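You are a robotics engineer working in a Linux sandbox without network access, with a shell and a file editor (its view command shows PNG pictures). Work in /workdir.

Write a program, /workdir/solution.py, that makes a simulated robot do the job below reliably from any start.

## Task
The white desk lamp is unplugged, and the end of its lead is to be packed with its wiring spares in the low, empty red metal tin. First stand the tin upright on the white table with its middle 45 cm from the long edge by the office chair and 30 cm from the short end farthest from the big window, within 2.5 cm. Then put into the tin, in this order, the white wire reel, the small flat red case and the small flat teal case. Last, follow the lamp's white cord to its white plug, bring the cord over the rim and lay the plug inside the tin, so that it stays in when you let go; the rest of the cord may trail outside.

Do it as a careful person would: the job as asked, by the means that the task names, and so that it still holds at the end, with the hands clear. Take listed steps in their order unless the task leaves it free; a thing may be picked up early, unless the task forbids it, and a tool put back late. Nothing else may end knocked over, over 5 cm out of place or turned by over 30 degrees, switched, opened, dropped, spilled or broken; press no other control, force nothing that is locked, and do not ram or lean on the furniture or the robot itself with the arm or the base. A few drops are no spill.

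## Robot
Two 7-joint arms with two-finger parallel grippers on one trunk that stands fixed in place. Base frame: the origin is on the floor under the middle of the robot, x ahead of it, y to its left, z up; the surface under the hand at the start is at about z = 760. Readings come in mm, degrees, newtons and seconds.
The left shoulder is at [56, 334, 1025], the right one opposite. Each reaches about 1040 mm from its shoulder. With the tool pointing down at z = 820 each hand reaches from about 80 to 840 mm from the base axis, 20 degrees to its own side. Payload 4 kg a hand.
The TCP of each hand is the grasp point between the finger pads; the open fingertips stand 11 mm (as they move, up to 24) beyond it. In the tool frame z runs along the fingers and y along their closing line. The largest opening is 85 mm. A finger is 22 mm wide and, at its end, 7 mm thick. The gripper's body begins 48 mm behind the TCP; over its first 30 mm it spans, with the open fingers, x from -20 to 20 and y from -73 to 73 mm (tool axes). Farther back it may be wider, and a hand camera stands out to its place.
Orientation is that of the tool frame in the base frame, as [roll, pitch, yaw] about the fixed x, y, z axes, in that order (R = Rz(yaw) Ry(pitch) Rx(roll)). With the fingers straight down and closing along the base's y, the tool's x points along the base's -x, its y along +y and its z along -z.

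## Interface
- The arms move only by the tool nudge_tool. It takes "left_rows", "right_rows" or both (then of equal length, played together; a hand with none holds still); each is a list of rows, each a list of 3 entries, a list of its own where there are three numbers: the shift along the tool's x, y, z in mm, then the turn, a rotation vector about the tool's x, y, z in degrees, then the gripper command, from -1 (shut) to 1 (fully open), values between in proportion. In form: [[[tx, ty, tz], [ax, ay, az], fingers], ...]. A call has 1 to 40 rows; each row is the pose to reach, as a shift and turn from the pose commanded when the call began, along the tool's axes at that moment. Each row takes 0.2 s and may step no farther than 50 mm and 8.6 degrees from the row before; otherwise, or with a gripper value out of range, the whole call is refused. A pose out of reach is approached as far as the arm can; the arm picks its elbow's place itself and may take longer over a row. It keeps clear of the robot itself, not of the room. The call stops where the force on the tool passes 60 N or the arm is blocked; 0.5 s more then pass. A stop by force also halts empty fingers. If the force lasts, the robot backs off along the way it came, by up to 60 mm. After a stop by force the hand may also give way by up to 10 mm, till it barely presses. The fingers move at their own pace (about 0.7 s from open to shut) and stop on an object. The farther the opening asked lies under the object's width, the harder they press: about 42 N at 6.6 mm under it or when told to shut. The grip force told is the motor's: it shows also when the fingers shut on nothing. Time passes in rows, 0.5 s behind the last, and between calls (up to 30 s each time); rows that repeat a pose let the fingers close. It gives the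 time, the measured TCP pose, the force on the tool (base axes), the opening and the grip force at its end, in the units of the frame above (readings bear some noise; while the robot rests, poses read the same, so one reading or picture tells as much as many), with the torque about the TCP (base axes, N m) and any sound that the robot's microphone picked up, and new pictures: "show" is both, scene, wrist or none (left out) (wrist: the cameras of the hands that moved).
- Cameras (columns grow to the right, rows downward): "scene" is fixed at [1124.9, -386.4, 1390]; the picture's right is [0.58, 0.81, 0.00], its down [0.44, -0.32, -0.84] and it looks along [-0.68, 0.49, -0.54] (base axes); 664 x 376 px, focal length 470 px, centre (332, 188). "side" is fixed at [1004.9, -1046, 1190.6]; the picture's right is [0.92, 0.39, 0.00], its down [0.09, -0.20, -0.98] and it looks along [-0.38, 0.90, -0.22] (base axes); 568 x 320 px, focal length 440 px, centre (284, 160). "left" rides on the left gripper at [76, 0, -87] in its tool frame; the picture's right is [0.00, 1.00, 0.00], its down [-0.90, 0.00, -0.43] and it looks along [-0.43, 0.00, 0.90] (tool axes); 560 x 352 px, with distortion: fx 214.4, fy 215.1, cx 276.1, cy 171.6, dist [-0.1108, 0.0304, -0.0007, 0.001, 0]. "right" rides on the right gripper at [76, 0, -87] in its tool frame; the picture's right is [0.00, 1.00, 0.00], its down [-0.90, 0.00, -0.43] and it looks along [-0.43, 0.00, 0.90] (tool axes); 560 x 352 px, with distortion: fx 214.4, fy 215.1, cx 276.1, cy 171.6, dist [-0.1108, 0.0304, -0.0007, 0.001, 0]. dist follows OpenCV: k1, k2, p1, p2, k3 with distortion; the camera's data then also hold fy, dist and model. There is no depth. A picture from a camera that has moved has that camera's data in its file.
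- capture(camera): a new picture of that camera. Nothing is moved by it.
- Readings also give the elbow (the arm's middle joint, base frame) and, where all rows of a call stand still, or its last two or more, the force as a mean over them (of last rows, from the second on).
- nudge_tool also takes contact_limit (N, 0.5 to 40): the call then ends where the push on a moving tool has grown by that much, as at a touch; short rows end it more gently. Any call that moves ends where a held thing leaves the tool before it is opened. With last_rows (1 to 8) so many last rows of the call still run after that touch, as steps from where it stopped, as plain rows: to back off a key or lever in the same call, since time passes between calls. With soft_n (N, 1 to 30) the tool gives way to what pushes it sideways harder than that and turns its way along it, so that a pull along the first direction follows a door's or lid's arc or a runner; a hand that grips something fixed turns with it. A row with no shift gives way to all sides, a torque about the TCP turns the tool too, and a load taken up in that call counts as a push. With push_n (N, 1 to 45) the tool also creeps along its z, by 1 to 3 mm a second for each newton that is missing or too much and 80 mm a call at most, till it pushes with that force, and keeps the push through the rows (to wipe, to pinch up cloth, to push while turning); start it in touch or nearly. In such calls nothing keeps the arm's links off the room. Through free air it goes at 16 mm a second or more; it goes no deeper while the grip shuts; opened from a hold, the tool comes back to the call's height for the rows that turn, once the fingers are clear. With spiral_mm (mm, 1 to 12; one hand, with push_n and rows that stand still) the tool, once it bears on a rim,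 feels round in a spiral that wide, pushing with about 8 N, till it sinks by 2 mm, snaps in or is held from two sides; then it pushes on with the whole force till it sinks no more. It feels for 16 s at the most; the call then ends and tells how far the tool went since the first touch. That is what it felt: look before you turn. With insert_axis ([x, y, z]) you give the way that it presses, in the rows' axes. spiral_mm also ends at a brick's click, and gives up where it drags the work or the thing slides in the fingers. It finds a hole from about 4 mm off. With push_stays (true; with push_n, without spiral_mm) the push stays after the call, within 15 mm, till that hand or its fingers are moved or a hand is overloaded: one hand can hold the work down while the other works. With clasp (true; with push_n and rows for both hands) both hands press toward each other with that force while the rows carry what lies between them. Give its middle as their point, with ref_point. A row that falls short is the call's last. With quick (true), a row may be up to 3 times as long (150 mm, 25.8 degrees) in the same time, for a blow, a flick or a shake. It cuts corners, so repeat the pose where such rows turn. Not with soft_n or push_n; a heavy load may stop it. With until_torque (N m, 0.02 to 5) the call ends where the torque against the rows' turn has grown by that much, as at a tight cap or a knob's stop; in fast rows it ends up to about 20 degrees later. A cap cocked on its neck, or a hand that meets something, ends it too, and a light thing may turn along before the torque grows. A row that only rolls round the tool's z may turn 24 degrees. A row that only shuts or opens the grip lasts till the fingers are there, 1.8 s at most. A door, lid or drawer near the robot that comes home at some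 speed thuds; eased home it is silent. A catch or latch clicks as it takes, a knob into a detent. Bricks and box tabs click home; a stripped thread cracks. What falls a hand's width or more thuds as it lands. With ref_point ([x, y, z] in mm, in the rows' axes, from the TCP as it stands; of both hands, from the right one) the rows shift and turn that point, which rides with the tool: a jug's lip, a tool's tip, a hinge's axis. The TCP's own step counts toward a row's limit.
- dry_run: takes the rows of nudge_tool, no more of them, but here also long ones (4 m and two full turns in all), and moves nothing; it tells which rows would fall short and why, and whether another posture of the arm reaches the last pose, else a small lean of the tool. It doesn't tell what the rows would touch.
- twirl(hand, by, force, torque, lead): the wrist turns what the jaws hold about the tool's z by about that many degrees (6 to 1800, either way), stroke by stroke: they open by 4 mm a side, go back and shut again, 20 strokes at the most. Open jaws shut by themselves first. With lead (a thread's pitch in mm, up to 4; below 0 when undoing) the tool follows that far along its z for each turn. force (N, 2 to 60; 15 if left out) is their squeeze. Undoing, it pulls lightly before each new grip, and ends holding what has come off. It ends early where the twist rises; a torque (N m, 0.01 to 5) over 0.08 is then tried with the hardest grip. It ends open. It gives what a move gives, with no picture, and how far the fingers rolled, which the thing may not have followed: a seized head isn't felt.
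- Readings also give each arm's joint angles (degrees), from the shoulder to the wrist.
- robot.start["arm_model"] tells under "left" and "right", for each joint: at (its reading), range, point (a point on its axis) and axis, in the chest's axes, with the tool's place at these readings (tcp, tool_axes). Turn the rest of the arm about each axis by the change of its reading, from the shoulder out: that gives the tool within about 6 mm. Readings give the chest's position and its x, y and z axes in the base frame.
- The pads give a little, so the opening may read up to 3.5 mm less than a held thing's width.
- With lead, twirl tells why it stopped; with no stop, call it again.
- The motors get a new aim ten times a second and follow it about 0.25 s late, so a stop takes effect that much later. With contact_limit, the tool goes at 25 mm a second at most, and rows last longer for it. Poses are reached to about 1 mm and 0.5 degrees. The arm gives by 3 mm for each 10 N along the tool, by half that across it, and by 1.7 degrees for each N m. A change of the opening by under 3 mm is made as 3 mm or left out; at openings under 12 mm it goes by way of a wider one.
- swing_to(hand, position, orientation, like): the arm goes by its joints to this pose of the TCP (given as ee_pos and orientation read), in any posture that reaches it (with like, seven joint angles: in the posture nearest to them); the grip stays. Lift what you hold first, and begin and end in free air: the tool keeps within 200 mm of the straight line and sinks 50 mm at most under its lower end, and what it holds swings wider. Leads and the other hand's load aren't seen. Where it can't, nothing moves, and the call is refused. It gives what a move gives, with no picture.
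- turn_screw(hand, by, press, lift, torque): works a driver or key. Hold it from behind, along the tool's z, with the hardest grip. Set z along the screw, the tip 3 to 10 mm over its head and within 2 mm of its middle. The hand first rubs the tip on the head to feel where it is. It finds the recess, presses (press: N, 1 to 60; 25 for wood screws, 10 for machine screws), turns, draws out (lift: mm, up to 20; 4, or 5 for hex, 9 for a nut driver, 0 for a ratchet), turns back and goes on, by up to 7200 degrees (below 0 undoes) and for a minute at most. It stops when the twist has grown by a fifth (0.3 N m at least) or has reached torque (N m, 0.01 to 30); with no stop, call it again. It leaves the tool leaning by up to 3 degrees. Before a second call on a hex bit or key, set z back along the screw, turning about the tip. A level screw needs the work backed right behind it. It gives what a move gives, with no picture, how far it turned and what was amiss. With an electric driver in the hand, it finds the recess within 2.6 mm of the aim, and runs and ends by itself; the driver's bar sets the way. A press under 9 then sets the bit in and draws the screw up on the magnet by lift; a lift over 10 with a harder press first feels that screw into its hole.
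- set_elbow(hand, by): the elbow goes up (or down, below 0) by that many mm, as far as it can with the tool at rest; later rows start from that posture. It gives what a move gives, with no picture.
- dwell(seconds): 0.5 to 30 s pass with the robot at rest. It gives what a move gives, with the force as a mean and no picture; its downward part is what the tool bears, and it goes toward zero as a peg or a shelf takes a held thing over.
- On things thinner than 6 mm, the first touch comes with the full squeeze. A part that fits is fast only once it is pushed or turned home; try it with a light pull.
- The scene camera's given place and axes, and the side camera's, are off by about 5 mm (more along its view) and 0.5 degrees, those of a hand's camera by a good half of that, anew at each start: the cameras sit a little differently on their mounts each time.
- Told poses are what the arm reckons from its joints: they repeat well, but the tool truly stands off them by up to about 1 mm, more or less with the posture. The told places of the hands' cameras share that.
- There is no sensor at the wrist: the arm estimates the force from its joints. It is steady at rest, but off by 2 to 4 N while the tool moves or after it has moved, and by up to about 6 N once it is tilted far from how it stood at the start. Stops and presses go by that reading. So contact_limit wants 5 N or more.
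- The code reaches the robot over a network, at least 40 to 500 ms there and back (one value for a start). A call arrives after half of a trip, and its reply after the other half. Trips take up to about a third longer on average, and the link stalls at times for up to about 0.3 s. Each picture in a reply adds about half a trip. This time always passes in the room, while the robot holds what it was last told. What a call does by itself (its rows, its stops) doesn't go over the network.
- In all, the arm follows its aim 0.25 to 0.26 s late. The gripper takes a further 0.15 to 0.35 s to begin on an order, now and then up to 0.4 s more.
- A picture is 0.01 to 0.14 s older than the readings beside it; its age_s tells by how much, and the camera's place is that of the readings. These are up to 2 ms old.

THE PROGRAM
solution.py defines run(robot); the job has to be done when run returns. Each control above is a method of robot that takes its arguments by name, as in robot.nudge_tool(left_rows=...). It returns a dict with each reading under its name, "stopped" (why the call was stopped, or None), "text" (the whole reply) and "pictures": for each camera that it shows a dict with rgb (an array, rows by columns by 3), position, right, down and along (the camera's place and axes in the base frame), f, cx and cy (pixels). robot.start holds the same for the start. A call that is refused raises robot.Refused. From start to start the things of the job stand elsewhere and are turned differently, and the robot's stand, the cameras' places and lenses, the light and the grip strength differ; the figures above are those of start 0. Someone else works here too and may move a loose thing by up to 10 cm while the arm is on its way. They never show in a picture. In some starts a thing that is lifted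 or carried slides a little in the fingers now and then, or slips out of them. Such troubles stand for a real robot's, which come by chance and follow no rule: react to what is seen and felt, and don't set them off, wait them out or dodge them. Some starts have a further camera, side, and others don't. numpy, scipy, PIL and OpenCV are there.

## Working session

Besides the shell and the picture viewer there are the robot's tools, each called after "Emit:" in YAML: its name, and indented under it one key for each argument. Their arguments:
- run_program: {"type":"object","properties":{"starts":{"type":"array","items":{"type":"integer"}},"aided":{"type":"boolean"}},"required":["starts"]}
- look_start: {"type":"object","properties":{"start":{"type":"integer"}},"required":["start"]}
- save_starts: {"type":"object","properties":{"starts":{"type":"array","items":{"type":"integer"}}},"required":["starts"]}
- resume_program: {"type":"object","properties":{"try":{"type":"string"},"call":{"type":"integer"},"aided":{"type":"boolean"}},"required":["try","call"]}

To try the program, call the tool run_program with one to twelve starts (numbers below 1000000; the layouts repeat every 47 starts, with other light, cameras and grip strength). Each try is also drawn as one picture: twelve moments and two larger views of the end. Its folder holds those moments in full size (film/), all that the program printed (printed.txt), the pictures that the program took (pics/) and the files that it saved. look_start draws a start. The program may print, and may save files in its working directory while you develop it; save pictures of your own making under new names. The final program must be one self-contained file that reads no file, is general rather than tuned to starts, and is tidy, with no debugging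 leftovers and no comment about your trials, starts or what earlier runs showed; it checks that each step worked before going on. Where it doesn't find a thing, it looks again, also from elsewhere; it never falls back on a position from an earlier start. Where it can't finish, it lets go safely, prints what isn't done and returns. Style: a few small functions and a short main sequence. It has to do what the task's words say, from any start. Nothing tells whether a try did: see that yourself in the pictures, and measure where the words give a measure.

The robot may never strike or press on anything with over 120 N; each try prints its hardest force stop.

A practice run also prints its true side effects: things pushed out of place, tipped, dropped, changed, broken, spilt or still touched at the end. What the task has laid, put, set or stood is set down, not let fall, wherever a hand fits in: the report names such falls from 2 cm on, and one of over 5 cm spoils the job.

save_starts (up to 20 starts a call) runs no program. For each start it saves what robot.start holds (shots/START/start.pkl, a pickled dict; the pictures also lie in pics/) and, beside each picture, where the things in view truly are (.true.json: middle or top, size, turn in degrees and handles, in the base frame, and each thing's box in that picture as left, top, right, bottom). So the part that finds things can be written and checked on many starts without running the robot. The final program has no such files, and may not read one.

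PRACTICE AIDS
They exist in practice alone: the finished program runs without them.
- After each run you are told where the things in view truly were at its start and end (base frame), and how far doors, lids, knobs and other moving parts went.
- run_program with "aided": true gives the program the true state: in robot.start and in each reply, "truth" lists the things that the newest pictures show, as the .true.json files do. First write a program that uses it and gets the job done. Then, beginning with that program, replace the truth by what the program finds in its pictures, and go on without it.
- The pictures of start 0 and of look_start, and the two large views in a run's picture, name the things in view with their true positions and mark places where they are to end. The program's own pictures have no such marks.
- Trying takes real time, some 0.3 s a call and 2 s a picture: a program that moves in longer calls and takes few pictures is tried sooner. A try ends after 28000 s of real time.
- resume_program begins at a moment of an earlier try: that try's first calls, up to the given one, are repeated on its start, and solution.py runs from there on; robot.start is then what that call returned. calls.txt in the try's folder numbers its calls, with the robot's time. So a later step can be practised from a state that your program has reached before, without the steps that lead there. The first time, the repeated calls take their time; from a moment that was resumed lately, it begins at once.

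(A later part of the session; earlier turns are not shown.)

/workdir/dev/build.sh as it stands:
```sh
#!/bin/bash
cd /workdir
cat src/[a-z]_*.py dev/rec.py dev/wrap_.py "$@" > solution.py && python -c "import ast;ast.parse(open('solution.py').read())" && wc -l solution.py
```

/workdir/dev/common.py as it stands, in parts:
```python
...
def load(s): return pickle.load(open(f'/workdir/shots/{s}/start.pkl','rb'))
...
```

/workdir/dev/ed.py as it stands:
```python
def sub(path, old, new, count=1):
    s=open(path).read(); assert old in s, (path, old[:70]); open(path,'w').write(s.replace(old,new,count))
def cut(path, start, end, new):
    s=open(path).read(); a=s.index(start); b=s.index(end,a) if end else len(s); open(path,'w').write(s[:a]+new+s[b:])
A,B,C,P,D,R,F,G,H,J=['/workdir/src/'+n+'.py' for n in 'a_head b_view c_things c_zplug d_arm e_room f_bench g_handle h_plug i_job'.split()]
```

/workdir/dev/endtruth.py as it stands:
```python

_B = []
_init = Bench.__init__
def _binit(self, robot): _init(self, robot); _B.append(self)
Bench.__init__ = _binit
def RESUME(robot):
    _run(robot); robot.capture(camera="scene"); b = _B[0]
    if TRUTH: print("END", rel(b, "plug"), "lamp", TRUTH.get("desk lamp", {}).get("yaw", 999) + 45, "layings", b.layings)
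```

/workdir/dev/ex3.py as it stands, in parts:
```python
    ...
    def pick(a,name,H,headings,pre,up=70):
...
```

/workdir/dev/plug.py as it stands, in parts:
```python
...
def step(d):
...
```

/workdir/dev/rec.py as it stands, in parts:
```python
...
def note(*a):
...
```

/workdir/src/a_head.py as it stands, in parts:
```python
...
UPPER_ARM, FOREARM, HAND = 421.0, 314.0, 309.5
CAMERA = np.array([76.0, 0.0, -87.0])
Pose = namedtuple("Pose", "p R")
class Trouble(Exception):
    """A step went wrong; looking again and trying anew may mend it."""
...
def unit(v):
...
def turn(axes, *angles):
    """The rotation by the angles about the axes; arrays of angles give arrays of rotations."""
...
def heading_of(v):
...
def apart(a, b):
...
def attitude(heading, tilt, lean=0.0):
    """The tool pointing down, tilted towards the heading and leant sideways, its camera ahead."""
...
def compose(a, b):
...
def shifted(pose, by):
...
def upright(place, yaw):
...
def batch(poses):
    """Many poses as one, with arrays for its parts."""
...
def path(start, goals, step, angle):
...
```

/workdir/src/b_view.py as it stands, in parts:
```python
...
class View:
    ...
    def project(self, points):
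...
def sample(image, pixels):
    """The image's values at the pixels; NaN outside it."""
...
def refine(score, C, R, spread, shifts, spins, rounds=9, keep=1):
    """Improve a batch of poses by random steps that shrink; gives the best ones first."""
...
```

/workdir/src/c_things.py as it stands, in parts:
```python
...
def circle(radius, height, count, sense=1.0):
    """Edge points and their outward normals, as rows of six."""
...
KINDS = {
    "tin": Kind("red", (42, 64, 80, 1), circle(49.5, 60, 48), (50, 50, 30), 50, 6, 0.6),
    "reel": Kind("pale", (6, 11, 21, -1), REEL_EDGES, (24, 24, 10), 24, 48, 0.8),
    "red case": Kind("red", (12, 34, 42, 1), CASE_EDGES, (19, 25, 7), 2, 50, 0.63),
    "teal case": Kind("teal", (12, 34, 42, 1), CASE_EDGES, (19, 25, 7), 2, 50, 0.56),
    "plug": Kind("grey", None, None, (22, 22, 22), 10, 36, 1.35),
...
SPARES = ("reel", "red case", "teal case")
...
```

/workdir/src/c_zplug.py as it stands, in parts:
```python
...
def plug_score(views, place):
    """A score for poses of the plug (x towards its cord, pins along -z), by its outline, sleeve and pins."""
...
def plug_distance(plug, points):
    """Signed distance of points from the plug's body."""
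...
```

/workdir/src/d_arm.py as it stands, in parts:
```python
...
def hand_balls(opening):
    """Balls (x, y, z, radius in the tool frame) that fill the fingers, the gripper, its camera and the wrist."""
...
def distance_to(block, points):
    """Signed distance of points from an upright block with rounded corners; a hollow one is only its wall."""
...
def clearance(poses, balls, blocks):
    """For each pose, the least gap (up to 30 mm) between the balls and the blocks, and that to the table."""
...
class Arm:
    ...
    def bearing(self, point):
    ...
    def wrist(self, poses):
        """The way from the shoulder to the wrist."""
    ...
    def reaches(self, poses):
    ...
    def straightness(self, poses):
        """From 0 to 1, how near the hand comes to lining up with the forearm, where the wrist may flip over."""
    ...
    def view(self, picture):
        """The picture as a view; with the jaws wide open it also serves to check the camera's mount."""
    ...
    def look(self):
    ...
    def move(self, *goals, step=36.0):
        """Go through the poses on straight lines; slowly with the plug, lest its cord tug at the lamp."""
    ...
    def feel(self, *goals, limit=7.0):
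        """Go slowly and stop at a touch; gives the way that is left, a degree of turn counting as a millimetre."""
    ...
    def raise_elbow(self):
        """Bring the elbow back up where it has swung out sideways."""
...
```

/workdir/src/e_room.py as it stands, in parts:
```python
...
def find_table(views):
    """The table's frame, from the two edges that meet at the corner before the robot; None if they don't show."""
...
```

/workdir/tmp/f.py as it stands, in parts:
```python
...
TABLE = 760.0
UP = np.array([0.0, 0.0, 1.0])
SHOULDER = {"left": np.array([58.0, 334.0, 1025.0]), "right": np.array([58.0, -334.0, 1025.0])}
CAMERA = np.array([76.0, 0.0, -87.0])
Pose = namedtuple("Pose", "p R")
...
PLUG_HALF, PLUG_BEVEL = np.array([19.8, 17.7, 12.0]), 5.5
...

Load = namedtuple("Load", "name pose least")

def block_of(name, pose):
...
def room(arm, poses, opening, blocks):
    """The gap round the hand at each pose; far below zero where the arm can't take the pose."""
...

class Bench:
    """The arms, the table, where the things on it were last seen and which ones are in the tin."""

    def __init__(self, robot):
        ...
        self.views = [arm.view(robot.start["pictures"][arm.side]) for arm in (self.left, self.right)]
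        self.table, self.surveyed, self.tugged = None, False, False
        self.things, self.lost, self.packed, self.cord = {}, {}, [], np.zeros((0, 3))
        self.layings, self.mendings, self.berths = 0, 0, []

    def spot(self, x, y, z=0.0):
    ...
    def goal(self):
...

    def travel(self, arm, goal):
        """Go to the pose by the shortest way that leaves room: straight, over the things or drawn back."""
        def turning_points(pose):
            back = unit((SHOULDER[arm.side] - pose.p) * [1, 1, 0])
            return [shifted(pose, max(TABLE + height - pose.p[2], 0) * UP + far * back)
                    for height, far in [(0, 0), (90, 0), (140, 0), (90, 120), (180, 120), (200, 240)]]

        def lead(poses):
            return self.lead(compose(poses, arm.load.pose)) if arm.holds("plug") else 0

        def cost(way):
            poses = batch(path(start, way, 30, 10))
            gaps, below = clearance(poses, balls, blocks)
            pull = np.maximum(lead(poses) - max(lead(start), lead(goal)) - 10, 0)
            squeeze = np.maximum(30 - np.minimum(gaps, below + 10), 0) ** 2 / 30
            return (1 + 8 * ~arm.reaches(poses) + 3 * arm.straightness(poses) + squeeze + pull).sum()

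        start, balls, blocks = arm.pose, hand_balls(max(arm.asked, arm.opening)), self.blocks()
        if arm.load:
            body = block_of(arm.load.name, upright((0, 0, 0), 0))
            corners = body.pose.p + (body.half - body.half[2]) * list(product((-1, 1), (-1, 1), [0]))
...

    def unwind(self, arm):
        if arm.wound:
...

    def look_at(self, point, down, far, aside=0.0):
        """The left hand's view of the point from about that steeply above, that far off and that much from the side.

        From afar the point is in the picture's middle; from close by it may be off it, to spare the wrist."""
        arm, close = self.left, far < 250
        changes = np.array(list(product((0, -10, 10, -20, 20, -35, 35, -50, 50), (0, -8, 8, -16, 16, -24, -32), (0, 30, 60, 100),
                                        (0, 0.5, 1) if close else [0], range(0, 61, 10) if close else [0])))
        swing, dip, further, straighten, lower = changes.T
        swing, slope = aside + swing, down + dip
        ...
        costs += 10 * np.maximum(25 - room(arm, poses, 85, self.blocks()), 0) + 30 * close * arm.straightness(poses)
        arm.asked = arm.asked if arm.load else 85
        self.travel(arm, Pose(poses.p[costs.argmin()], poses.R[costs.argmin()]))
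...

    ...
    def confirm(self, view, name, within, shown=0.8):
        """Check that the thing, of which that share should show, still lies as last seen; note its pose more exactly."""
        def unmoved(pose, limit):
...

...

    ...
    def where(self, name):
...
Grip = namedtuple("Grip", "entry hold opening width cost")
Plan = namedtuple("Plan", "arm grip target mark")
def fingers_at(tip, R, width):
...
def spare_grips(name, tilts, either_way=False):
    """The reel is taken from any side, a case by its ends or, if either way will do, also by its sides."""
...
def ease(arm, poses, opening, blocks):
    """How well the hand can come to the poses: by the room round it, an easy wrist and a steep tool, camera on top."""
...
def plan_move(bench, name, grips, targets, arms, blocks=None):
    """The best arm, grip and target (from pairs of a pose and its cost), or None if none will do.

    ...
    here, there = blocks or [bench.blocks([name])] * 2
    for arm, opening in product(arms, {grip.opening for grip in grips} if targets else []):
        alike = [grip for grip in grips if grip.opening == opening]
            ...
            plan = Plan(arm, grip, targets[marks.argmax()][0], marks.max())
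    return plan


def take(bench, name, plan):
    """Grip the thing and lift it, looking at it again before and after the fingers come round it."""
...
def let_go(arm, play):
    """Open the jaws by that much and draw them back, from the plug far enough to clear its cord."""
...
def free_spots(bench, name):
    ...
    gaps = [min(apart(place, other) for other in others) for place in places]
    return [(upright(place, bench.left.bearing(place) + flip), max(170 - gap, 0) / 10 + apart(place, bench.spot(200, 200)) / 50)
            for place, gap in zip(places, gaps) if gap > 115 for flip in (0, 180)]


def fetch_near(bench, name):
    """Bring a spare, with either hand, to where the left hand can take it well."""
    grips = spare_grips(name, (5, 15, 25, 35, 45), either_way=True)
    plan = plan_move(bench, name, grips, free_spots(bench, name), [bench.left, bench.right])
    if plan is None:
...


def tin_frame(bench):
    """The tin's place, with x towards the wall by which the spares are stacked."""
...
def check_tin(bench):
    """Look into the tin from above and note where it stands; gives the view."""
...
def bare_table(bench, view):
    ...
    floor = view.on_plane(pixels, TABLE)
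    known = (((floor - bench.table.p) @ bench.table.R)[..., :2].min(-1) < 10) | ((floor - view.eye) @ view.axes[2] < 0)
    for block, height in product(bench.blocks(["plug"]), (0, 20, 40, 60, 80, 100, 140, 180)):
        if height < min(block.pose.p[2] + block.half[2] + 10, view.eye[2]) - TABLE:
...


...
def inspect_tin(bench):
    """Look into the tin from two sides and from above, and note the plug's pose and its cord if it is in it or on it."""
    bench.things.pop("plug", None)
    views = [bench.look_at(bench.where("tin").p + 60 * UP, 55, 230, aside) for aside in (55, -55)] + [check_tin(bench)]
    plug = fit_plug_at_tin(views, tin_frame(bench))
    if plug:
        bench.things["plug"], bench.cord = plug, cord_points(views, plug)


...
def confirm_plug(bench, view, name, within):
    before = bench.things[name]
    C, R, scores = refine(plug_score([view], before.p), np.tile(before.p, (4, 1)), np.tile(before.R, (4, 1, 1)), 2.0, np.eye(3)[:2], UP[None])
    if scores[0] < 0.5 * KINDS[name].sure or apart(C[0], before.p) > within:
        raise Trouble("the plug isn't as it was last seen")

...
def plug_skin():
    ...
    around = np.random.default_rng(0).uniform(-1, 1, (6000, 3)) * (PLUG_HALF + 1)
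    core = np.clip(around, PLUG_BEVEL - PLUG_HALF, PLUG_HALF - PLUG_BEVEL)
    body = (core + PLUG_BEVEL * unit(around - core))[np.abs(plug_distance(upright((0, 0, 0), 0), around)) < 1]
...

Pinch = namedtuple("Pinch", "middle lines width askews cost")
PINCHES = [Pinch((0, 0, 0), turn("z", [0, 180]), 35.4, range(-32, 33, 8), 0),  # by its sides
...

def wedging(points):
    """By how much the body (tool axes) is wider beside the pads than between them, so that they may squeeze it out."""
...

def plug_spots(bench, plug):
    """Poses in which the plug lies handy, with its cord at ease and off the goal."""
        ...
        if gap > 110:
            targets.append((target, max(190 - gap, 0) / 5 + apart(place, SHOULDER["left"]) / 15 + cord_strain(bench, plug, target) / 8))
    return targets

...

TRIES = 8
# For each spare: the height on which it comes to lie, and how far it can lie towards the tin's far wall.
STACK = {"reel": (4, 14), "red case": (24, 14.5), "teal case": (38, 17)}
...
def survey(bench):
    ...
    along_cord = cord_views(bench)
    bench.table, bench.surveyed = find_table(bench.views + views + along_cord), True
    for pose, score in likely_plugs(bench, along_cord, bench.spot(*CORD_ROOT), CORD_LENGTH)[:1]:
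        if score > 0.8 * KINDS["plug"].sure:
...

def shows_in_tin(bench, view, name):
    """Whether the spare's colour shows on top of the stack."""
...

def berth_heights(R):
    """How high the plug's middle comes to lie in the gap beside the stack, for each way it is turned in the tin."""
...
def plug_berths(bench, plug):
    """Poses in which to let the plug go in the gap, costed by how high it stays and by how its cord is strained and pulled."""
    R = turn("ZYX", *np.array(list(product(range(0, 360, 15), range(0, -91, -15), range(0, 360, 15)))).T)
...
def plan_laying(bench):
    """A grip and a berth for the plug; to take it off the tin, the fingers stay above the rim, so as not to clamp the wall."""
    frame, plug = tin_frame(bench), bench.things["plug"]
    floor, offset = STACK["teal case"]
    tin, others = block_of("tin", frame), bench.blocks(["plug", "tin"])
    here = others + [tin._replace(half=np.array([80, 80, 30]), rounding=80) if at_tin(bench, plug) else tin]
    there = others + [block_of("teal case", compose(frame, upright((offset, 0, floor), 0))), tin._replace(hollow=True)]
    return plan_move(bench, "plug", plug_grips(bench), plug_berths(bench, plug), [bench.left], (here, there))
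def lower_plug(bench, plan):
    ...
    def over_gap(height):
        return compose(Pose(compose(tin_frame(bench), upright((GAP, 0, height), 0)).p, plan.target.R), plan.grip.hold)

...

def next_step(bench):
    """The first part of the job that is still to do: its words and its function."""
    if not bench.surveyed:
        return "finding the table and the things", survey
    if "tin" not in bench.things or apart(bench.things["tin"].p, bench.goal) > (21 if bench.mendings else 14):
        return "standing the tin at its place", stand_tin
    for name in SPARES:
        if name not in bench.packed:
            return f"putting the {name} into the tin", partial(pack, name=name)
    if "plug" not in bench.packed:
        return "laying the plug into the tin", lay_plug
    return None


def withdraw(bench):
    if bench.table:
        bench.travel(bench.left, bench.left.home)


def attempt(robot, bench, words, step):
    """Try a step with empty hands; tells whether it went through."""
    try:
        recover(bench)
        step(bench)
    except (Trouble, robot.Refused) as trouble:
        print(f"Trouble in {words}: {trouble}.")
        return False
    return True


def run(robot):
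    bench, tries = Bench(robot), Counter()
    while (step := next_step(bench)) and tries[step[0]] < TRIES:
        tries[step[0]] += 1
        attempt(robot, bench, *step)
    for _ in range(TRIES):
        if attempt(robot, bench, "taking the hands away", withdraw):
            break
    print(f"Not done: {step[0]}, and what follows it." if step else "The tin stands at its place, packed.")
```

```bash
cd /workdir/dev; python - <<'E'
from ed import *
cut(F,'    def travel(self, arm, goal):','    def unwind','''    def travel(self, arm, goal):
        """Go to the pose by the shortest way that leaves room and doesn't pull on a held plug's cord."""
        def lead(poses):
            return self.lead(compose(poses, arm.load.pose)) if arm.holds("plug") else 0

        def cost(way):
            poses = batch(path(start, way, 30, 10))
            gaps, below = clearance(poses, balls, blocks)
            pull = np.maximum(lead(poses) - max(lead(start), lead(goal)) - 10, 0)
            squeeze = np.maximum(30 - np.minimum(gaps, below + 10), 0) ** 2 / 30
            return (1 + 8 * ~arm.reaches(poses) + 3 * arm.straightness(poses) + squeeze + pull).sum()

        start, balls, blocks = arm.pose, laden_balls(arm), self.blocks()
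        way = min(ways_to(arm, goal), key=cost)
        corners = [pose for pose in way if np.linalg.norm(pose.p - start.p) * np.linalg.norm(pose.p - goal.p) > 1]
        for pose in corners + [goal]:
            arm.move(pose)
            arm.raise_elbow()

''')
sub(F,'''class Bench:
''','''def laden_balls(arm):
    """Balls that fill the hand and what it holds."""
    balls = hand_balls(max(arm.asked, arm.opening))
    if not arm.load:
        return balls
    body = block_of(arm.load.name, upright((0, 0, 0), 0))
    corners = body.pose.p + (body.half - body.half[2]) * list(product((-1, 1), (-1, 1), [0]))
    radius = body.half[2] + 18 * arm.holds("plug")
    return np.r_[balls, np.c_[arm.load.pose.p + corners @ arm.load.pose.R.T, [radius] * 4]]


def ways_to(arm, goal):
    """Ways to the pose, as lists of their corners: straight, over the things or drawn back."""
    def turning_points(pose):
        back = unit((SHOULDER[arm.side] - pose.p) * [1, 1, 0])
        return [shifted(pose, max(TABLE + height - pose.p[2], 0) * UP + far * back)
                for height, far in [(0, 0), (90, 0), (140, 0), (90, 120), (180, 120), (200, 240)]]

    for first, last in product(turning_points(arm.pose), turning_points(goal)):
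        middle = (first.p + last.p) / 2
        yield [first, last, goal]
        yield [first, Pose(middle, attitude(arm.bearing(middle), 25)), last, goal]


def viewpoints(arm, point, down, far, aside):
    """Poses that show the point from about that steeply above, that far off and that much aside: eyes, poses, costs.

    From afar the point is in the picture's middle; from close by it may be off it, to spare the wrist."""
    close = far < 250
    changes = np.array(list(product((0, -10, 10, -20, 20, -35, 35, -50, 50), (0, -8, 8, -16, 16, -24, -32),
                                    (0, 30, 60, 100), (0, 0.5, 1) if close else [0], range(0, 1 + 60 * close, 10))))
    swing, dip, further, straighten, lower = changes.T
    swing, slope = aside + swing, down + dip
    eyes = point - (far + further)[:, None] * turn("ZY", arm.bearing(point) + swing, slope)[..., 0]
    R = attitude(arm.bearing(point) + swing * (1 - straighten), 90 + CAMERA_TILT - slope - lower)
    poses = Pose(eyes - R @ CAMERA, R)
    up, across, ahead = (unit(point - eyes)[:, None] @ R @ turn("y", -CAMERA_TILT))[:, 0].T
    askance = np.maximum(np.maximum(np.abs(across) / 0.75, np.abs(up - 0.22 * ahead) / 0.3) - ahead, 0)
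    return eyes, poses, np.abs(changes) @ [1, 1.2, 0.25, 2, 0.1] + 300 * askance + 30 * close * arm.straightness(poses)


class Bench:
''')
sub(A,'CAMERA = np.array([76.0, 0.0, -87.0])','CAMERA, CAMERA_TILT = np.array([76.0, 0.0, -87.0]), 25.5')
cut(F,'    def look_at(self','        arm.asked = arm.asked if','''    def look_at(self, point, down, far, aside=0.0):
        """The left hand's view of the point, from where there is room and nothing is in the way."""
        arm = self.left
        eyes, poses, costs = viewpoints(arm, point, down, far, aside)
        blocks = [block for block in self.blocks() if distance_to(block, point) > 15]
        free = np.min([distance_to(block, np.linspace(point, eyes, 20)).min(0) for block in blocks], axis=0)
        costs += 2 * np.maximum(28 - free, 0) + 10 * np.maximum(25 - room(arm, poses, 85, self.blocks()), 0)
''')
sub(F,'''"""Check that the thing, of which that share should show, still lies as last seen; note its pose more exactly."""''',
'''"""Check that the thing, of which that share should show, lies as last seen; note its pose more exactly."""''')
sub(F,'''        self.table, self.surveyed, self.tugged = None, False, False
        self.things, self.lost, self.packed, self.cord = {}, {}, [], np.zeros((0, 3))
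        self.layings, self.mendings, self.berths = 0, 0, []
''','''        self.table, self.surveyed, self.packed = None, False, []
        self.things, self.lost = {}, {}  # the poses that hold, and those in doubt, of which the hands still keep clear
        self.cord, self.tugged = np.zeros((0, 3)), False  # the cord near the plug, and whether it may have been moved
        self.layings, self.berths = 0, []  # how often the plug was let go in the tin, and the poses meant for it
        self.mendings = 0  # how often the tin was set right with the plug in it
''')
sub(F,'Load = namedtuple("Load", "name pose least")','Load = namedtuple("Load", "name pose least")  # a held thing, its pose in the tool frame, the least opening on it')
# handling
cut(G,'    for arm, opening in product(arms','    return plan\n','''    if not targets:
        return None
    for arm, opening in product(arms, {grip.opening for grip in grips}):
        alike = [grip for grip in grips if grip.opening == opening]
        marks = ease(arm, compose(thing, batch(grip.entry for grip in alike)), opening, here) - 6 * (arm is bench.right)
        picks += [(mark - grip.cost, arm, grip) for mark, grip in zip(marks, alike) if mark > -np.inf]
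    places, costs = batch(pose for pose, _ in targets), np.array([cost for _, cost in targets])
    plan, tried = None, set()
    for mark, arm, grip in sorted(picks, key=lambda pick: -pick[0]):
        if (arm, id(grip.hold)) in tried or (plan and mark + 15 - costs.min() < plan.mark):
            continue
        tried.add((arm, id(grip.hold)))
        marks = mark + ease(arm, compose(places, grip.hold), grip.width + 10, there) - costs
        if marks.max() > (plan.mark if plan else -np.inf):
            plan = Plan(arm, grip, targets[marks.argmax()][0], marks.max())
''')
cut(G,'    return [(upright(place, bench.left.bearing','\n\n\ndef fetch_near','''    costs = [max(170 - gap, 0) / 10 + apart(place, bench.spot(200, 200)) / 50 for place, gap in zip(places, gaps)]
    return [(upright(place, bench.left.bearing(place) + flip), cost)
            for place, gap, cost in zip(places, gaps, costs) if gap > 115 for flip in (0, 180)]''')
# plug
sub(H,'''    known = (((floor - bench.table.p) @ bench.table.R)[..., :2].min(-1) < 10) | ((floor - view.eye) @ view.axes[2] < 0)
''','''    known = ((floor - bench.table.p) @ bench.table.R)[..., :2].min(-1) < 10
    known |= (floor - view.eye) @ view.axes[2] < 0
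''')
sub(H,'''"""Look into the tin from two sides and from above, and note the plug's pose and its cord if it is in it or on it."""''','''"""Look into the tin from two sides and from above; note the plug's pose and its cord if it is in it or on it."""''')
sub(H,'''    views = [bench.look_at(bench.where("tin").p + 60 * UP, 55, 230, aside) for aside in (55, -55)] + [check_tin(bench)]
''','''    views = [bench.look_at(bench.where("tin").p + 60 * UP, 55, 230, aside) for aside in (55, -55)]
    views.append(check_tin(bench))
''')
sub(H,'''    before = bench.things[name]
    C, R, scores = refine(plug_score([view], before.p), np.tile(before.p, (4, 1)), np.tile(before.R, (4, 1, 1)), 2.0, np.eye(3)[:2], UP[None])
''','''    """Check that the plug still lies as it was last seen."""
    before = bench.things[name]
    C, _, scores = refine(plug_score([view], before.p), *batch([before] * 4), 2.0, np.eye(3)[:2], UP[None])
''')
sub(H,'np.clip(around, PLUG_BEVEL - PLUG_HALF, PLUG_HALF - PLUG_BEVEL)','np.clip(around, -PLUG_CORE, PLUG_CORE)')
cut(H,'def wedging(points):','def plug_spots','''def pad_cover(body, half):
    """How much of the plug (tool axes) the emptier pad gets; nothing where a wider part comes between the pads."""
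    across = body[:, 1]
    cover = np.minimum(*(under_pads(body, -2) @ (side * across > half - 1.2).astype(float) for side in (-1, 1)))
    return cover * ((under_pads(body, 1) * np.abs(across)).max(1) < half + 1)


def wedging(body):
    """A cost for a body (tool axes) that is wider beside the pads than between them: they may squeeze it out."""
    beside = [across.max() - (under_pads(body, -2) * across).max(1) for across in (body[:, 1], -body[:, 1])]
    return 3 * np.maximum(np.max(beside, axis=0) - 2.5, 0)


def tangling(cord, half):
    """A cost for cord (tool axes) that the pads would sweep up, or that would run between the knuckles and catch."""
    aside = np.abs(cord[:, 1])
    swept = under_pads(cord, 4) & (aside > max(half - 4, 7)) & (aside < half + 50)
    caught = (aside < half + 25) & (np.abs(cord[:, 0] - TIPS[:, :1]) < 24) & (cord[:, 2] < TIPS[:, 2:] - 34)
    return np.minimum(swept.sum(1) / 2, 30) + np.clip((caught.sum(1) - 8) / 2, 0, 25)


def pinch_entries(arm, plug, pinch, square):
    """The ways in which the arm can come round the plug for a square hold, with their costs.

    The jaws may come askew, as they square the plug when they shut, unless they shut nearly along a diagonal."""
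    askews = np.array(list(product(pinch.askews, repeat=2)))
    entries = square @ turn("XZ", *askews.T)
    shares = np.sort(np.abs(entries[:, :, 1]) / PLUG_CORE)
    awry = shares[:, 1] / shares[:, 2] * askews.any(1)
    tools = fingers_at(plug.p + plug.R @ pinch.middle, plug.R @ entries, pinch.width)
    usable = (awry < 0.6) & (tools.R[:, 2, 2] < -0.2) & arm.reaches(tools)
    return zip(entries[usable], (np.hypot(*askews.T) / 6 + 25 * awry ** 2)[usable])


def plug_grips(bench):
    """Grips on the plug, costed by how much of it the pads get and by the cord in their way."""
    plug, skin = bench.things["plug"], plug_skin()
    solid = plug_distance(upright((0, 0, 0), 0), skin) < 0.5
    for pinch in PINCHES:
        half, body, cord = pinch.width / 2, skin - pinch.middle, (bench.cord - plug.p) @ plug.R - pinch.middle
        for line, rise in product(pinch.lines, range(0, 360, 12)):
            square = line @ turn("y", rise) @ attitude(0, 0)
            holds = [fingers_at(pinch.middle + square @ tip, square, pinch.width) for tip in TIPS]
            hold_costs = pinch.cost + 240 / (pad_cover(body @ square, half) + 2)
            for R, askew in pinch_entries(bench.left, plug, pinch, square):
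                spans = (under_pads(body @ R, 1) * np.abs(body @ R[:, 1])).max(1)
                costs = hold_costs + askew + 2 * np.maximum(spans - half - 8, 0) + tangling(cord @ R, half)
                costs += (askew > 0) * wedging(body[solid] @ R)
                for index, play in product(np.nonzero(costs < 60)[0], (10, 22)):
                    entry = fingers_at(pinch.middle + R @ TIPS[index], R, pinch.width)
                    opening = min(6 * round((2 * spans[index] + play) / 6), 84)
                    yield Grip(entry, holds[index], opening, pinch.width, costs[index] + (22 - play) / 2)


''')
sub(H,'''            targets.append((target, max(190 - gap, 0) / 5 + apart(place, SHOULDER["left"]) / 15 + cord_strain(bench, plug, target) / 8))
''','''            cost = max(190 - gap, 0) / 5 + apart(place, SHOULDER["left"]) / 15 + cord_strain(bench, plug, target) / 8
            targets.append((target, cost))
''')
sub(H,'Pinch = namedtuple(','''# A way to hold the plug: the point between the pads, the closing lines, the width, how askew the jaws may come.
Pinch = namedtuple(''')
# job
cut(J,'def shows_in_tin','def berth_heights','''def in_tin(bench, x, height):
    """The pose in the tin that far from its middle towards the stack's wall, and that high."""
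    return compose(tin_frame(bench), upright((x, 0, height), 0))


def shows_in_tin(bench, name):
    """Whether the spare's colour shows on top of the stack."""
    view, (floor, offset) = check_tin(bench), STACK[name]
    top = in_tin(bench, offset, floor + 2 * KINDS[name].half[2]).p
    rings = top + np.r_[circle(11, 0, 16), circle(16, 0, 16)][:, :3]
    note("shows", name, (sample(view.maps[KINDS[name].tone], view.project(rings)) > 0.15).mean() * 100)
    return (sample(view.maps[KINDS[name].tone], view.project(rings)) > 0.15).mean() > 0.35


def plan_packing(bench, name):
    """The steepest grip with which the left hand gets the spare onto the stack, or None."""
    arm, (floor, offset) = bench.left, STACK[name]
    yaws = range(0, 360, 15) if name == "reel" else (0, 180)
    targets = [(compose(in_tin(bench, offset, floor), upright((0, 0, 0), yaw)), 0) for yaw in yaws]
    blocks, above = (bench.blocks([name]), bench.blocks([name, "tin"])), in_tin(bench, offset, 85)
    tilts = [tilt for tilt in range(11, 35)
             if arm.reaches(compose(above, fingers_at((-7, 0, 6), attitude(0, tilt), 50)))]
    plans = (plan_move(bench, name, spare_grips(name, [tilt]), targets, [arm], blocks) for tilt in tilts[:13:4] or [35])
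    return next(filter(None, plans), None)


def lower_spare(bench, name, plan):
    """Bring the held spare over the tin, lower it onto the stack and let go."""
    def held_at(x, height):
        return compose(in_tin(bench, x, height), hold)

    arm, (floor, offset) = plan.arm, STACK[name]
    hold = compose(upright((0, 0, 0), -heading_of(plan.grip.hold.R[:, 0])), plan.grip.hold)
    bench.travel(arm, held_at(10, 80))
    bench.confirm(arm.look(), "tin", 12)
    arm.move(held_at(10, 70))
    short = arm.feel(held_at(11, 58), held_at(offset, floor + 14), held_at(offset, max(floor + 1.5, LOWEST)))
    note("short", short)
    if short > 15:
        arm.move(held_at(10, 85), step=10)
        raise Trouble(f"the {name} doesn't go down into the tin")
    if short > 1.5:
        arm.move(shifted(arm.pose, 1.5 * UP))
    let_go(arm, 4.5)


def pack(bench, name):
    """Lay a spare on the stack by the tin's far wall, which leaves a gap for the plug on the near side."""
    if name in bench.things or not shows_in_tin(bench, name):
        plan = plan_packing(bench, name)
        if plan is None:
            fetch_near(bench, name)
            plan = plan_packing(bench, name)
        if plan is None:
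            raise Trouble(f"the left hand can't get at the {name}")
        take(bench, name, plan)
        lower_spare(bench, name, plan)
        if not shows_in_tin(bench, name):
            raise Trouble(f"the {name} doesn't show in the tin")
    bench.packed.append(name)


''')
sub(J,'''"""Poses in which to let the plug go in the gap, costed by how high it stays and by how its cord is strained and pulled."""''','''"""Poses in which to let the plug go in the gap, costed by its height and by the strain and pull on its cord."""''')
sub(J,'''"""A grip and a berth for the plug; to take it off the tin, the fingers stay above the rim, so as not to clamp the wall."""''','''"""A grip and a berth for the plug; if it is taken off the tin, the fingers stay above the rim."""''')
sub(J,'''    frame, plug = tin_frame(bench), bench.things["plug"]
    floor, offset = STACK["teal case"]
    tin, others = block_of("tin", frame), bench.blocks(["plug", "tin"])
''','''    plug, (floor, offset) = bench.things["plug"], STACK["teal case"]
    tin, others = block_of("tin", tin_frame(bench)), bench.blocks(["plug", "tin"])
''')
sub(J,'block_of("teal case", compose(frame, upright((offset, 0, floor), 0)))','block_of("teal case", in_tin(bench, offset, floor))')
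sub(J,'Pose(compose(tin_frame(bench), upright((GAP, 0, height), 0)).p, plan.target.R)','Pose(in_tin(bench, GAP, height).p, plan.target.R)')
sub(J,'''    bench.table, bench.surveyed = find_table(bench.views + views + along_cord), True
''','''    bench.table, bench.surveyed = find_table(bench.views + views + along_cord) or bench.table, True
''')
cut(J,'def next_step',None,'''def next_step(bench):
    """The first part of the job that is still to do, or None."""
    if not bench.surveyed:
        return Step("finding the table and the things", survey)
    if "tin" not in bench.things or apart(bench.things["tin"].p, bench.goal) > (21 if bench.mendings else 14):
        return Step("standing the tin at its place", stand_tin)
    for name in SPARES:
        if name not in bench.packed:
            return Step(f"putting the {name} into the tin", partial(pack, name=name))
    if "plug" not in bench.packed:
        return Step("laying the plug into the tin", lay_plug)
    return None


def withdraw(bench):
    if bench.table:
        bench.travel(bench.left, bench.left.home)


def attempt(robot, bench, step):
    """Try a step with empty hands; tells whether it went through."""
    try:
        recover(bench)
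        step.action(bench)
    except (Trouble, robot.Refused) as trouble:
        print(f"Trouble in {step.words}: {trouble}.")
        note("TROUBLE", trouble)
        return False
    return True


def run(robot):
    bench, tries = Bench(robot), Counter()
    while (step := next_step(bench)) and tries[step.words] < TRIES:
        tries[step.words] += 1
        attempt(robot, bench, step)
    for _ in range(TRIES):
        if attempt(robot, bench, Step("taking the hands away", withdraw)):
            break
    print(f"Not done: {step.words}, and what follows it." if step else "The tin stands at its place, packed.")
''')
sub(J,'TRIES = 8\n','Step = namedtuple("Step", "words action")\nTRIES = 8\n')
E
grep -n "" ../src/*.py | awk -F: '{l=$0; sub(/^[^:]*:[^:]*:/,"",l); if(length(l)>120 && l !~ /note\(/) print $1":"$2, length(l)}' | tr '\n' ' '; cp ../tmp/o.txt ../tmp/o1.txt; time python t54.py ../tmp/o.txt; diff ../tmp/o.txt ../tmp/o1.txt | head
```

```text
real	4m21.676s
user	8m20.494s
sys	0m6.116s
```

```bash
cd /workdir; dev/build.sh dev/endtruth.py
```

```text
1561 solution.py
```

Emit:
run_program:
  starts: [235,236,238,240,241,244,249,250,265,268,269,270]
  aided: true

```text
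start 235: the program ran to its end; ended at 654 s after 302 calls; force stops 0; side effects: none; picture: runs/038_start235/film.png
truly, at the start (base frame, mm): scrap tin middle [631.0, 145.0, 790.0], turned 52.0 degrees; art table top top [1082.0, -403.0, 760.0], turned -45.0 degrees; wire reel middle [684.0, 42.0, 770.0], turned -140.0 degrees; clip case middle [596.0, -146.0, 767.0], turned -53.0 degrees; washer case middle [544.0, -192.0, 767.0], turned 102.0 degrees; desk lamp plug middle [845.0, 105.0, 780.0], turned 176.0 degrees; thread spool middle [714.0, -318.0, 782.0], turned -45.0 degrees
truly, at the end (base frame, mm): scrap tin middle [746.0, 142.0, 790.0], turned 50.0 degrees; wire reel middle [754.0, 131.0, 774.0], turned 166.0 degrees; clip case middle [754.0, 132.0, 791.0], turned -142.0 degrees; washer case middle [755.0, 130.0, 805.0], turned 38.0 degrees; desk lamp plug middle [735.0, 160.0, 815.0], turned 127.0 degrees
truly, parts that move: desk lamp head turns from 0 (shut) to 70 (open) degrees: -0 at the start, -0 to -0 on the way, -0 at the end; desk lamp switch slides from 0 (shut) to 16 (open) mm: 0 at the start, 0 to 0 on the way, 0 at the end; stapler arm turns from 0 (shut) to 9 (open) degrees: -0 at the start, -0 to -0 on the way, -0 at the end
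Trouble in laying the plug into the tin: the plug left the fingers.
Trouble in laying the plug into the tin: the plug doesn't lie down in the tin.
The tin stands at its place, packed.
END plug [-21, 3, 55] t22 lamp 6.0 layings 2

start 236: the program ran to its end; ended at 356 s after 206 calls; force stops 0; side effects: none; picture: runs/038_start236/film.png
truly, at the start (base frame, mm): scrap tin middle [674.0, 117.0, 790.0], turned 96.0 degrees; art table top top [1082.0, -473.0, 760.0], turned -45.0 degrees; wire reel middle [626.0, -43.0, 770.0], turned -97.0 degrees; clip case middle [480.0, 108.0, 767.0], turned 62.0 degrees; washer case middle [624.0, -283.0, 767.0], turned -58.0 degrees; desk lamp plug middle [1027.0, 381.0, 780.0], turned -155.0 degrees
truly, at the end (base frame, mm): scrap tin middle [752.0, 81.0, 790.0], turned 97.0 degrees; art table top top [1082.0, -473.0, 760.0], turned -45.0 degrees; wire reel middle [760.0, 69.0, 774.0], turned -124.0 degrees; clip case middle [759.0, 71.0, 791.0], turned 35.0 degrees; washer case middle [760.0, 68.0, 805.0], turned -151.0 degrees; desk lamp plug middle [739.0, 103.0, 817.0], turned -134.0 degrees
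truly, parts that move: desk lamp head turns from 0 (shut) to 70 (open) degrees: -0 at the start, -0 to -0 on the way, -0 at the end; desk lamp switch slides from 0 (shut) to 16 (open) mm: 0 at the start, 0 to 0 on the way, 0 at the end
Trouble in laying the plug into the tin: the plug doesn't lie down in the tin.
The tin stands at its place, packed.
END plug [-25, 2, 57] t48 lamp 0.0 layings 2

start 238: the program ran to its end; ended at 501 s after 249 calls; force stops 0; side effects: none; picture: runs/038_start238/film.png
truly, at the start (base frame, mm): scrap tin middle [441.0, 112.0, 790.0], turned -40.0 degrees; wire reel middle [443.0, -111.0, 770.0], turned -12.0 degrees; clip case middle [375.0, -18.0, 767.0], turned 164.0 degrees; washer case middle [580.0, -28.0, 767.0], turned 122.0 degrees; desk lamp plug middle [1018.0, 499.0, 778.0], turned -80.0 degrees
truly, at the end (base frame, mm): scrap tin middle [785.0, 98.0, 790.0], turned -10.0 degrees; wire reel middle [794.0, 91.0, 774.0], turned -10.0 degrees; clip case middle [794.0, 89.0, 791.0], turned -130.0 degrees; washer case middle [800.0, 93.0, 805.0], turned 66.0 degrees; desk lamp plug middle [772.0, 110.0, 813.0], turned 35.0 degrees
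truly, parts that move: desk lamp head turns from 0 (shut) to 70 (open) degrees: -0 at the start, -0 to -0 on the way, -0 at the end; desk lamp switch slides from 0 (shut) to 16 (open) mm: 0 at the start, 0 to 0 on the way, 0 at the end
Trouble in laying the plug into the tin: the plug doesn't go down into the tin.
Trouble in laying the plug into the tin: the plug doesn't lie down in the tin.
Trouble in laying the plug into the tin: the plug lies askew in the fingers.
The tin stands at its place, packed.
END plug [-17, -3, 53] t105 lamp 19.0 layings 2

start 240: the program ran to its end; ended at 333 s after 178 calls; force stops 0; side effects: none; picture: runs/038_start240/film.png
truly, at the start (base frame, mm): scrap tin middle [685.0, 129.0, 790.0], turned -138.0 degrees; art table top top [1153.0, -474.0, 760.0], turned -45.0 degrees; wire reel middle [585.0, -216.0, 770.0], turned 135.0 degrees; clip case middle [704.0, -100.0, 767.0], turned -28.0 degrees; washer case middle [835.0, -172.0, 767.0], turned 95.0 degrees; desk lamp plug middle [752.0, 320.0, 781.0], turned 106.0 degrees; thread spool middle [785.0, -389.0, 782.0], turned -45.0 degrees
truly, at the end (base frame, mm): scrap tin middle [818.0, 75.0, 790.0], turned -140.0 degrees; art table top top [1153.0, -474.0, 760.0], turned -45.0 degrees; wire reel middle [826.0, 64.0, 774.0], turned 126.0 degrees; clip case middle [827.0, 64.0, 791.0], turned -141.0 degrees; washer case middle [828.0, 64.0, 805.0], turned 38.0 degrees; desk lamp plug middle [800.0, 84.0, 814.0], turned 160.0 degrees
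truly, parts that move: desk lamp head turns from 0 (shut) to 70 (open) degrees: -0 at the start, -0 to -0 on the way, -0 at the end; desk lamp switch slides from 0 (shut) to 16 (open) mm: 0 at the start, 0 to 0 on the way, 0 at the end
Trouble in standing the tin at its place: the tin isn't as it was last seen.
Trouble in standing the tin at its place: the tin isn't as it was last seen.
Trouble in putting the red case into the tin: the red case left the fingers.
Trouble in putting the teal case into the tin: the teal case left the fingers.
The tin stands at its place, packed.
END plug [-18, -9, 54] t0 lamp 0.0 layings 1

start 241: the program ran to its end; ended at 382 s after 226 calls; force stops 0; side effects: none; picture: runs/038_start241/film.png
truly, at the start (base frame, mm): scrap tin middle [477.0, 62.0, 790.0], turned -155.0 degrees; art table top top [1117.0, -509.0, 760.0], turned -45.0 degrees; wire reel middle [709.0, -344.0, 770.0], turned 141.0 degrees; clip case middle [614.0, -120.0, 767.0], turned -62.0 degrees; washer case middle [832.0, -302.0, 767.0], turned -39.0 degrees; desk lamp plug middle [868.0, 121.0, 781.0], turned 124.0 degrees
truly, at the end (base frame, mm): scrap tin middle [786.0, 35.0, 790.0], turned -145.0 degrees; wire reel middle [793.0, 24.0, 774.0], turned 52.0 degrees; clip case middle [793.0, 24.0, 791.0], turned -152.0 degrees; washer case middle [794.0, 21.0, 805.0], turned 28.0 degrees; desk lamp plug middle [780.0, 55.0, 815.0], turned 102.0 degrees
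truly, parts that move: desk lamp head turns from 0 (shut) to 70 (open) degrees: -0 at the start, -0 to -0 on the way, -0 at the end; desk lamp switch slides from 0 (shut) to 16 (open) mm: 0 at the start, 0 to 0 on the way, 0 at the end; stapler arm turns from 0 (shut) to 9 (open) degrees: -0 at the start, -0 to -0 on the way, -0 at the end
Trouble in standing the tin at its place: the tin left the fingers.
  return np.nanmean(a, axis, out=out, keepdims=keepdims)
Trouble in putting the reel into the tin: the reel left the fingers.
The tin stands at its place, packed.
END plug [-20, 6, 55] t18 lamp 0.0 layings 1

start 244: the program ran to its end; ended at 285 s after 151 calls; force stops 0; side effects: none; picture: runs/038_start244/film.png
truly, at the start (base frame, mm): scrap tin middle [535.0, -18.0, 790.0], turned 33.0 degrees; art table top top [1117.0, -438.0, 760.0], turned -45.0 degrees; wire reel middle [607.0, -302.0, 770.0], turned -90.0 degrees; clip case middle [673.0, 30.0, 767.0], turned -86.0 degrees; washer case middle [709.0, -153.0, 767.0], turned 84.0 degrees; desk lamp plug middle [1009.0, 492.0, 781.0], turned 102.0 degrees
truly, at the end (base frame, mm): scrap tin middle [791.0, 113.0, 790.0], turned 47.0 degrees; wire reel middle [799.0, 102.0, 774.0], turned -99.0 degrees; clip case middle [799.0, 103.0, 791.0], turned -142.0 degrees; washer case middle [801.0, 101.0, 805.0], turned 40.0 degrees; desk lamp plug middle [787.0, 137.0, 817.0], turned 130.0 degrees
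truly, parts that move: desk lamp head turns from 0 (shut) to 70 (open) degrees: -0 at the start, -0 to -0 on the way, -0 at the end; desk lamp switch slides from 0 (shut) to 16 (open) mm: 0 at the start, 0 to 0 on the way, 0 at the end
The tin stands at its place, packed.
END plug [-21, 12, 57] t32 lamp 0.0 layings 1

start 249: the program ran to its end; ended at 297 s after 167 calls; force stops 0; side effects: none; picture: runs/038_start249/film.png
truly, at the start (base frame, mm): scrap tin middle [767.0, -34.0, 790.0], turned -53.0 degrees; art table top top [1082.0, -473.0, 760.0], turned -45.0 degrees; wire reel middle [560.0, 31.0, 770.0], turned -105.0 degrees; clip case middle [619.0, -85.0, 767.0], turned 85.0 degrees; washer case middle [680.0, -285.0, 767.0], turned 31.0 degrees; desk lamp plug middle [982.0, 460.0, 776.0], turned -67.0 degrees
truly, at the end (base frame, mm): scrap tin middle [749.0, 71.0, 790.0], turned -40.0 degrees; art table top top [1082.0, -473.0, 760.0], turned -45.0 degrees; wire reel middle [757.0, 59.0, 774.0], turned -128.0 degrees; clip case middle [756.0, 60.0, 791.0], turned 34.0 degrees; washer case middle [757.0, 57.0, 805.0], turned 34.0 degrees; desk lamp plug middle [744.0, 89.0, 809.0], turned 23.0 degrees
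truly, parts that move: desk lamp head turns from 0 (shut) to 70 (open) degrees: -0 at the start, -0 to -0 on the way, -0 at the end; desk lamp switch slides from 0 (shut) to 16 (open) mm: 0 at the start, 0 to 0 on the way, 0 at the end
The tin stands at its place, packed.
END plug [-18, 6, 49] t18 lamp 18.0 layings 1

start 250: the program ran to its end; ended at 336 s after 186 calls; force stops 0; side effects: none; picture: runs/038_start250/film.png
truly, at the start (base frame, mm): scrap tin middle [654.0, -32.0, 790.0], turned -155.0 degrees; art table top top [1117.0, -509.0, 760.0], turned -45.0 degrees; wire reel middle [417.0, -124.0, 770.0], turned -131.0 degrees; clip case middle [462.0, -54.0, 767.0], turned -80.0 degrees; washer case middle [845.0, -402.0, 767.0], turned 93.0 degrees; desk lamp plug middle [815.0, 159.0, 780.0], turned -37.0 degrees; thread spool middle [750.0, -424.0, 782.0], turned -45.0 degrees
truly, at the end (base frame, mm): scrap tin middle [781.0, 37.0, 790.0], turned -144.0 degrees; wire reel middle [786.0, 26.0, 774.0], turned -126.0 degrees; clip case middle [788.0, 27.0, 791.0], turned -146.0 degrees; washer case middle [789.0, 24.0, 805.0], turned 35.0 degrees; desk lamp plug middle [770.0, 51.0, 813.0], turned 38.0 degrees
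truly, parts that move: desk lamp head turns from 0 (shut) to 70 (open) degrees: -0 at the start, -0 to -0 on the way, -0 at the end; desk lamp switch slides from 0 (shut) to 16 (open) mm: 0 at the start, 0 to 0 on the way, 0 at the end
The tin stands at its place, packed.
END plug [-18, -2, 53] t3 lamp 0.0 layings 1

start 265: the program ran to its end; ended at 563 s after 261 calls; force stops 0; side effects: none; picture: runs/038_start265/film.png
truly, at the start (base frame, mm): scrap tin middle [649.0, -5.0, 790.0], turned 105.0 degrees; wire reel middle [657.0, -350.0, 770.0], turned 149.0 degrees; clip case middle [423.0, 34.0, 767.0], turned -28.0 degrees; washer case middle [835.0, -99.0, 767.0], turned -19.0 degrees; desk lamp plug middle [1017.0, 498.0, 779.0], turned -85.0 degrees
truly, at the end (base frame, mm): scrap tin middle [782.0, 111.0, 790.0], turned 122.0 degrees; wire reel middle [792.0, 101.0, 774.0], turned 67.0 degrees; clip case middle [789.0, 100.0, 791.0], turned 36.0 degrees; washer case middle [789.0, 100.0, 805.0], turned -154.0 degrees; desk lamp plug middle [775.0, 127.0, 811.0], turned 23.0 degrees
truly, parts that move: desk lamp head turns from 0 (shut) to 70 (open) degrees: -0 at the start, -0 to -0 on the way, -0 at the end; desk lamp switch slides from 0 (shut) to 16 (open) mm: 0 at the start, 0 to 0 on the way, 0 at the end; stapler arm turns from 0 (shut) to 9 (open) degrees: -0 at the start, -0 to -0 on the way, -0 at the end
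The tin stands at its place, packed.
END plug [-17, 4, 51] t104 lamp 13.0 layings 2

start 268: the program ran to its end; ended at 265 s after 164 calls; force stops 0; side effects: none; picture: runs/038_start268/film.png
truly, at the start (base frame, mm): scrap tin middle [589.0, 73.0, 790.0], turned 178.0 degrees; art table top top [1082.0, -474.0, 760.0], turned -45.0 degrees; wire reel middle [319.0, -63.0, 770.0], turned 134.0 degrees; clip case middle [390.0, -88.0, 767.0], turned -147.0 degrees; washer case middle [513.0, -162.0, 767.0], turned -104.0 degrees; desk lamp plug middle [683.0, 230.0, 779.0], turned 180.0 degrees
truly, at the end (base frame, mm): scrap tin middle [751.0, 69.0, 790.0], turned -172.0 degrees; wire reel middle [757.0, 59.0, 774.0], turned 134.0 degrees; clip case middle [759.0, 58.0, 791.0], turned -147.0 degrees; washer case middle [760.0, 55.0, 805.0], turned -146.0 degrees; desk lamp plug middle [735.0, 89.0, 813.0], turned -145.0 degrees
truly, parts that move: desk lamp head turns from 0 (shut) to 70 (open) degrees: -0 at the start, -0 to -0 on the way, -0 at the end; desk lamp switch slides from 0 (shut) to 16 (open) mm: 0 at the start, 0 to 0 on the way, 0 at the end
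Trouble in standing the tin at its place: the tin isn't as it was last seen.
Trouble in putting the reel into the tin: the reel left the fingers.
The tin stands at its place, packed.
END plug [-26, -2, 53] t32 lamp 0.0 layings 1

start 269: the program ran to its end; ended at 409 s after 229 calls; force stops 0; side effects: none; picture: runs/038_start269/film.png
truly, at the start (base frame, mm): scrap tin middle [621.0, 47.0, 790.0], turned 32.0 degrees; art table top top [1117.0, -438.0, 760.0], turned -45.0 degrees; wire reel middle [717.0, -114.0, 770.0], turned -86.0 degrees; clip case middle [352.0, -34.0, 767.0], turned 153.0 degrees; washer case middle [745.0, -196.0, 767.0], turned -96.0 degrees; desk lamp plug middle [1020.0, 497.0, 776.0], turned -69.0 degrees
truly, at the end (base frame, mm): scrap tin middle [797.0, 109.0, 790.0], turned 43.0 degrees; wire reel middle [802.0, 98.0, 774.0], turned -121.0 degrees; clip case middle [804.0, 99.0, 791.0], turned -146.0 degrees; washer case middle [805.0, 96.0, 805.0], turned -145.0 degrees; desk lamp plug middle [789.0, 125.0, 817.0], turned -3.0 degrees
truly, parts that move: desk lamp head turns from 0 (shut) to 70 (open) degrees: -0 at the start, -0 to -0 on the way, -0 at the end; desk lamp switch slides from 0 (shut) to 16 (open) mm: 0 at the start, 0 to 0 on the way, 0 at the end
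Trouble in putting the red case into the tin: the red case left the fingers.
Trouble in laying the plug into the tin: the plug left the fingers.
The tin stands at its place, packed.
END plug [-18, 4, 57] t42 lamp 0.0 layings 1

start 270: the program ran to its end; ended at 414 s after 258 calls; force stops 0; side effects: none; picture: runs/038_start270/film.png
truly, at the start (base frame, mm): scrap tin middle [662.0, -82.0, 790.0], turned -9.0 degrees; art table top top [1082.0, -473.0, 760.0], turned -45.0 degrees; wire reel middle [637.0, -373.0, 770.0], turned -33.0 degrees; clip case middle [567.0, -169.0, 767.0], turned 173.0 degrees; washer case middle [735.0, -269.0, 767.0], turned -90.0 degrees; desk lamp plug middle [975.0, 457.0, 781.0], turned 105.0 degrees; thread spool middle [714.0, -389.0, 782.0], turned -45.0 degrees
truly, at the end (base frame, mm): scrap tin middle [720.0, 45.0, 790.0], turned 60.0 degrees; art table top top [1082.0, -473.0, 760.0], turned -45.0 degrees; wire reel middle [732.0, 47.0, 774.0], turned -68.0 degrees; clip case middle [732.0, 41.0, 791.0], turned -109.0 degrees; washer case middle [723.0, 29.0, 805.0], turned -169.0 degrees; desk lamp plug middle [724.0, 63.0, 817.0], turned 174.0 degrees
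truly, parts that move: desk lamp head turns from 0 (shut) to 70 (open) degrees: -0 at the start, -0 to -0 on the way, -0 at the end; desk lamp switch slides from 0 (shut) to 16 (open) mm: 0 at the start, 0 to 0 on the way, 0 at the end; stapler arm turns from 0 (shut) to 9 (open) degrees: -0 at the start, -0 to -0 on the way, -0 at the end
Trouble in standing the tin at its place: the tin isn't as it was last seen.
Trouble in standing the tin at its place: the tin isn't as it was last seen.
Trouble in putting the red case into the tin: the red case left the fingers.
Trouble in standing the tin at its place: the fingers met something at the tin.
Trouble in standing the tin at its place: the fingers met something at the tin.
Trouble in standing the tin at its place: the fingers met something at the tin.
Trouble in standing the tin at its place: the fingers met something at the tin.
Not done: standing the tin at its place, and what follows it.
END plug [-13, 13, 57] t27 lamp 22.0 layings 1
```

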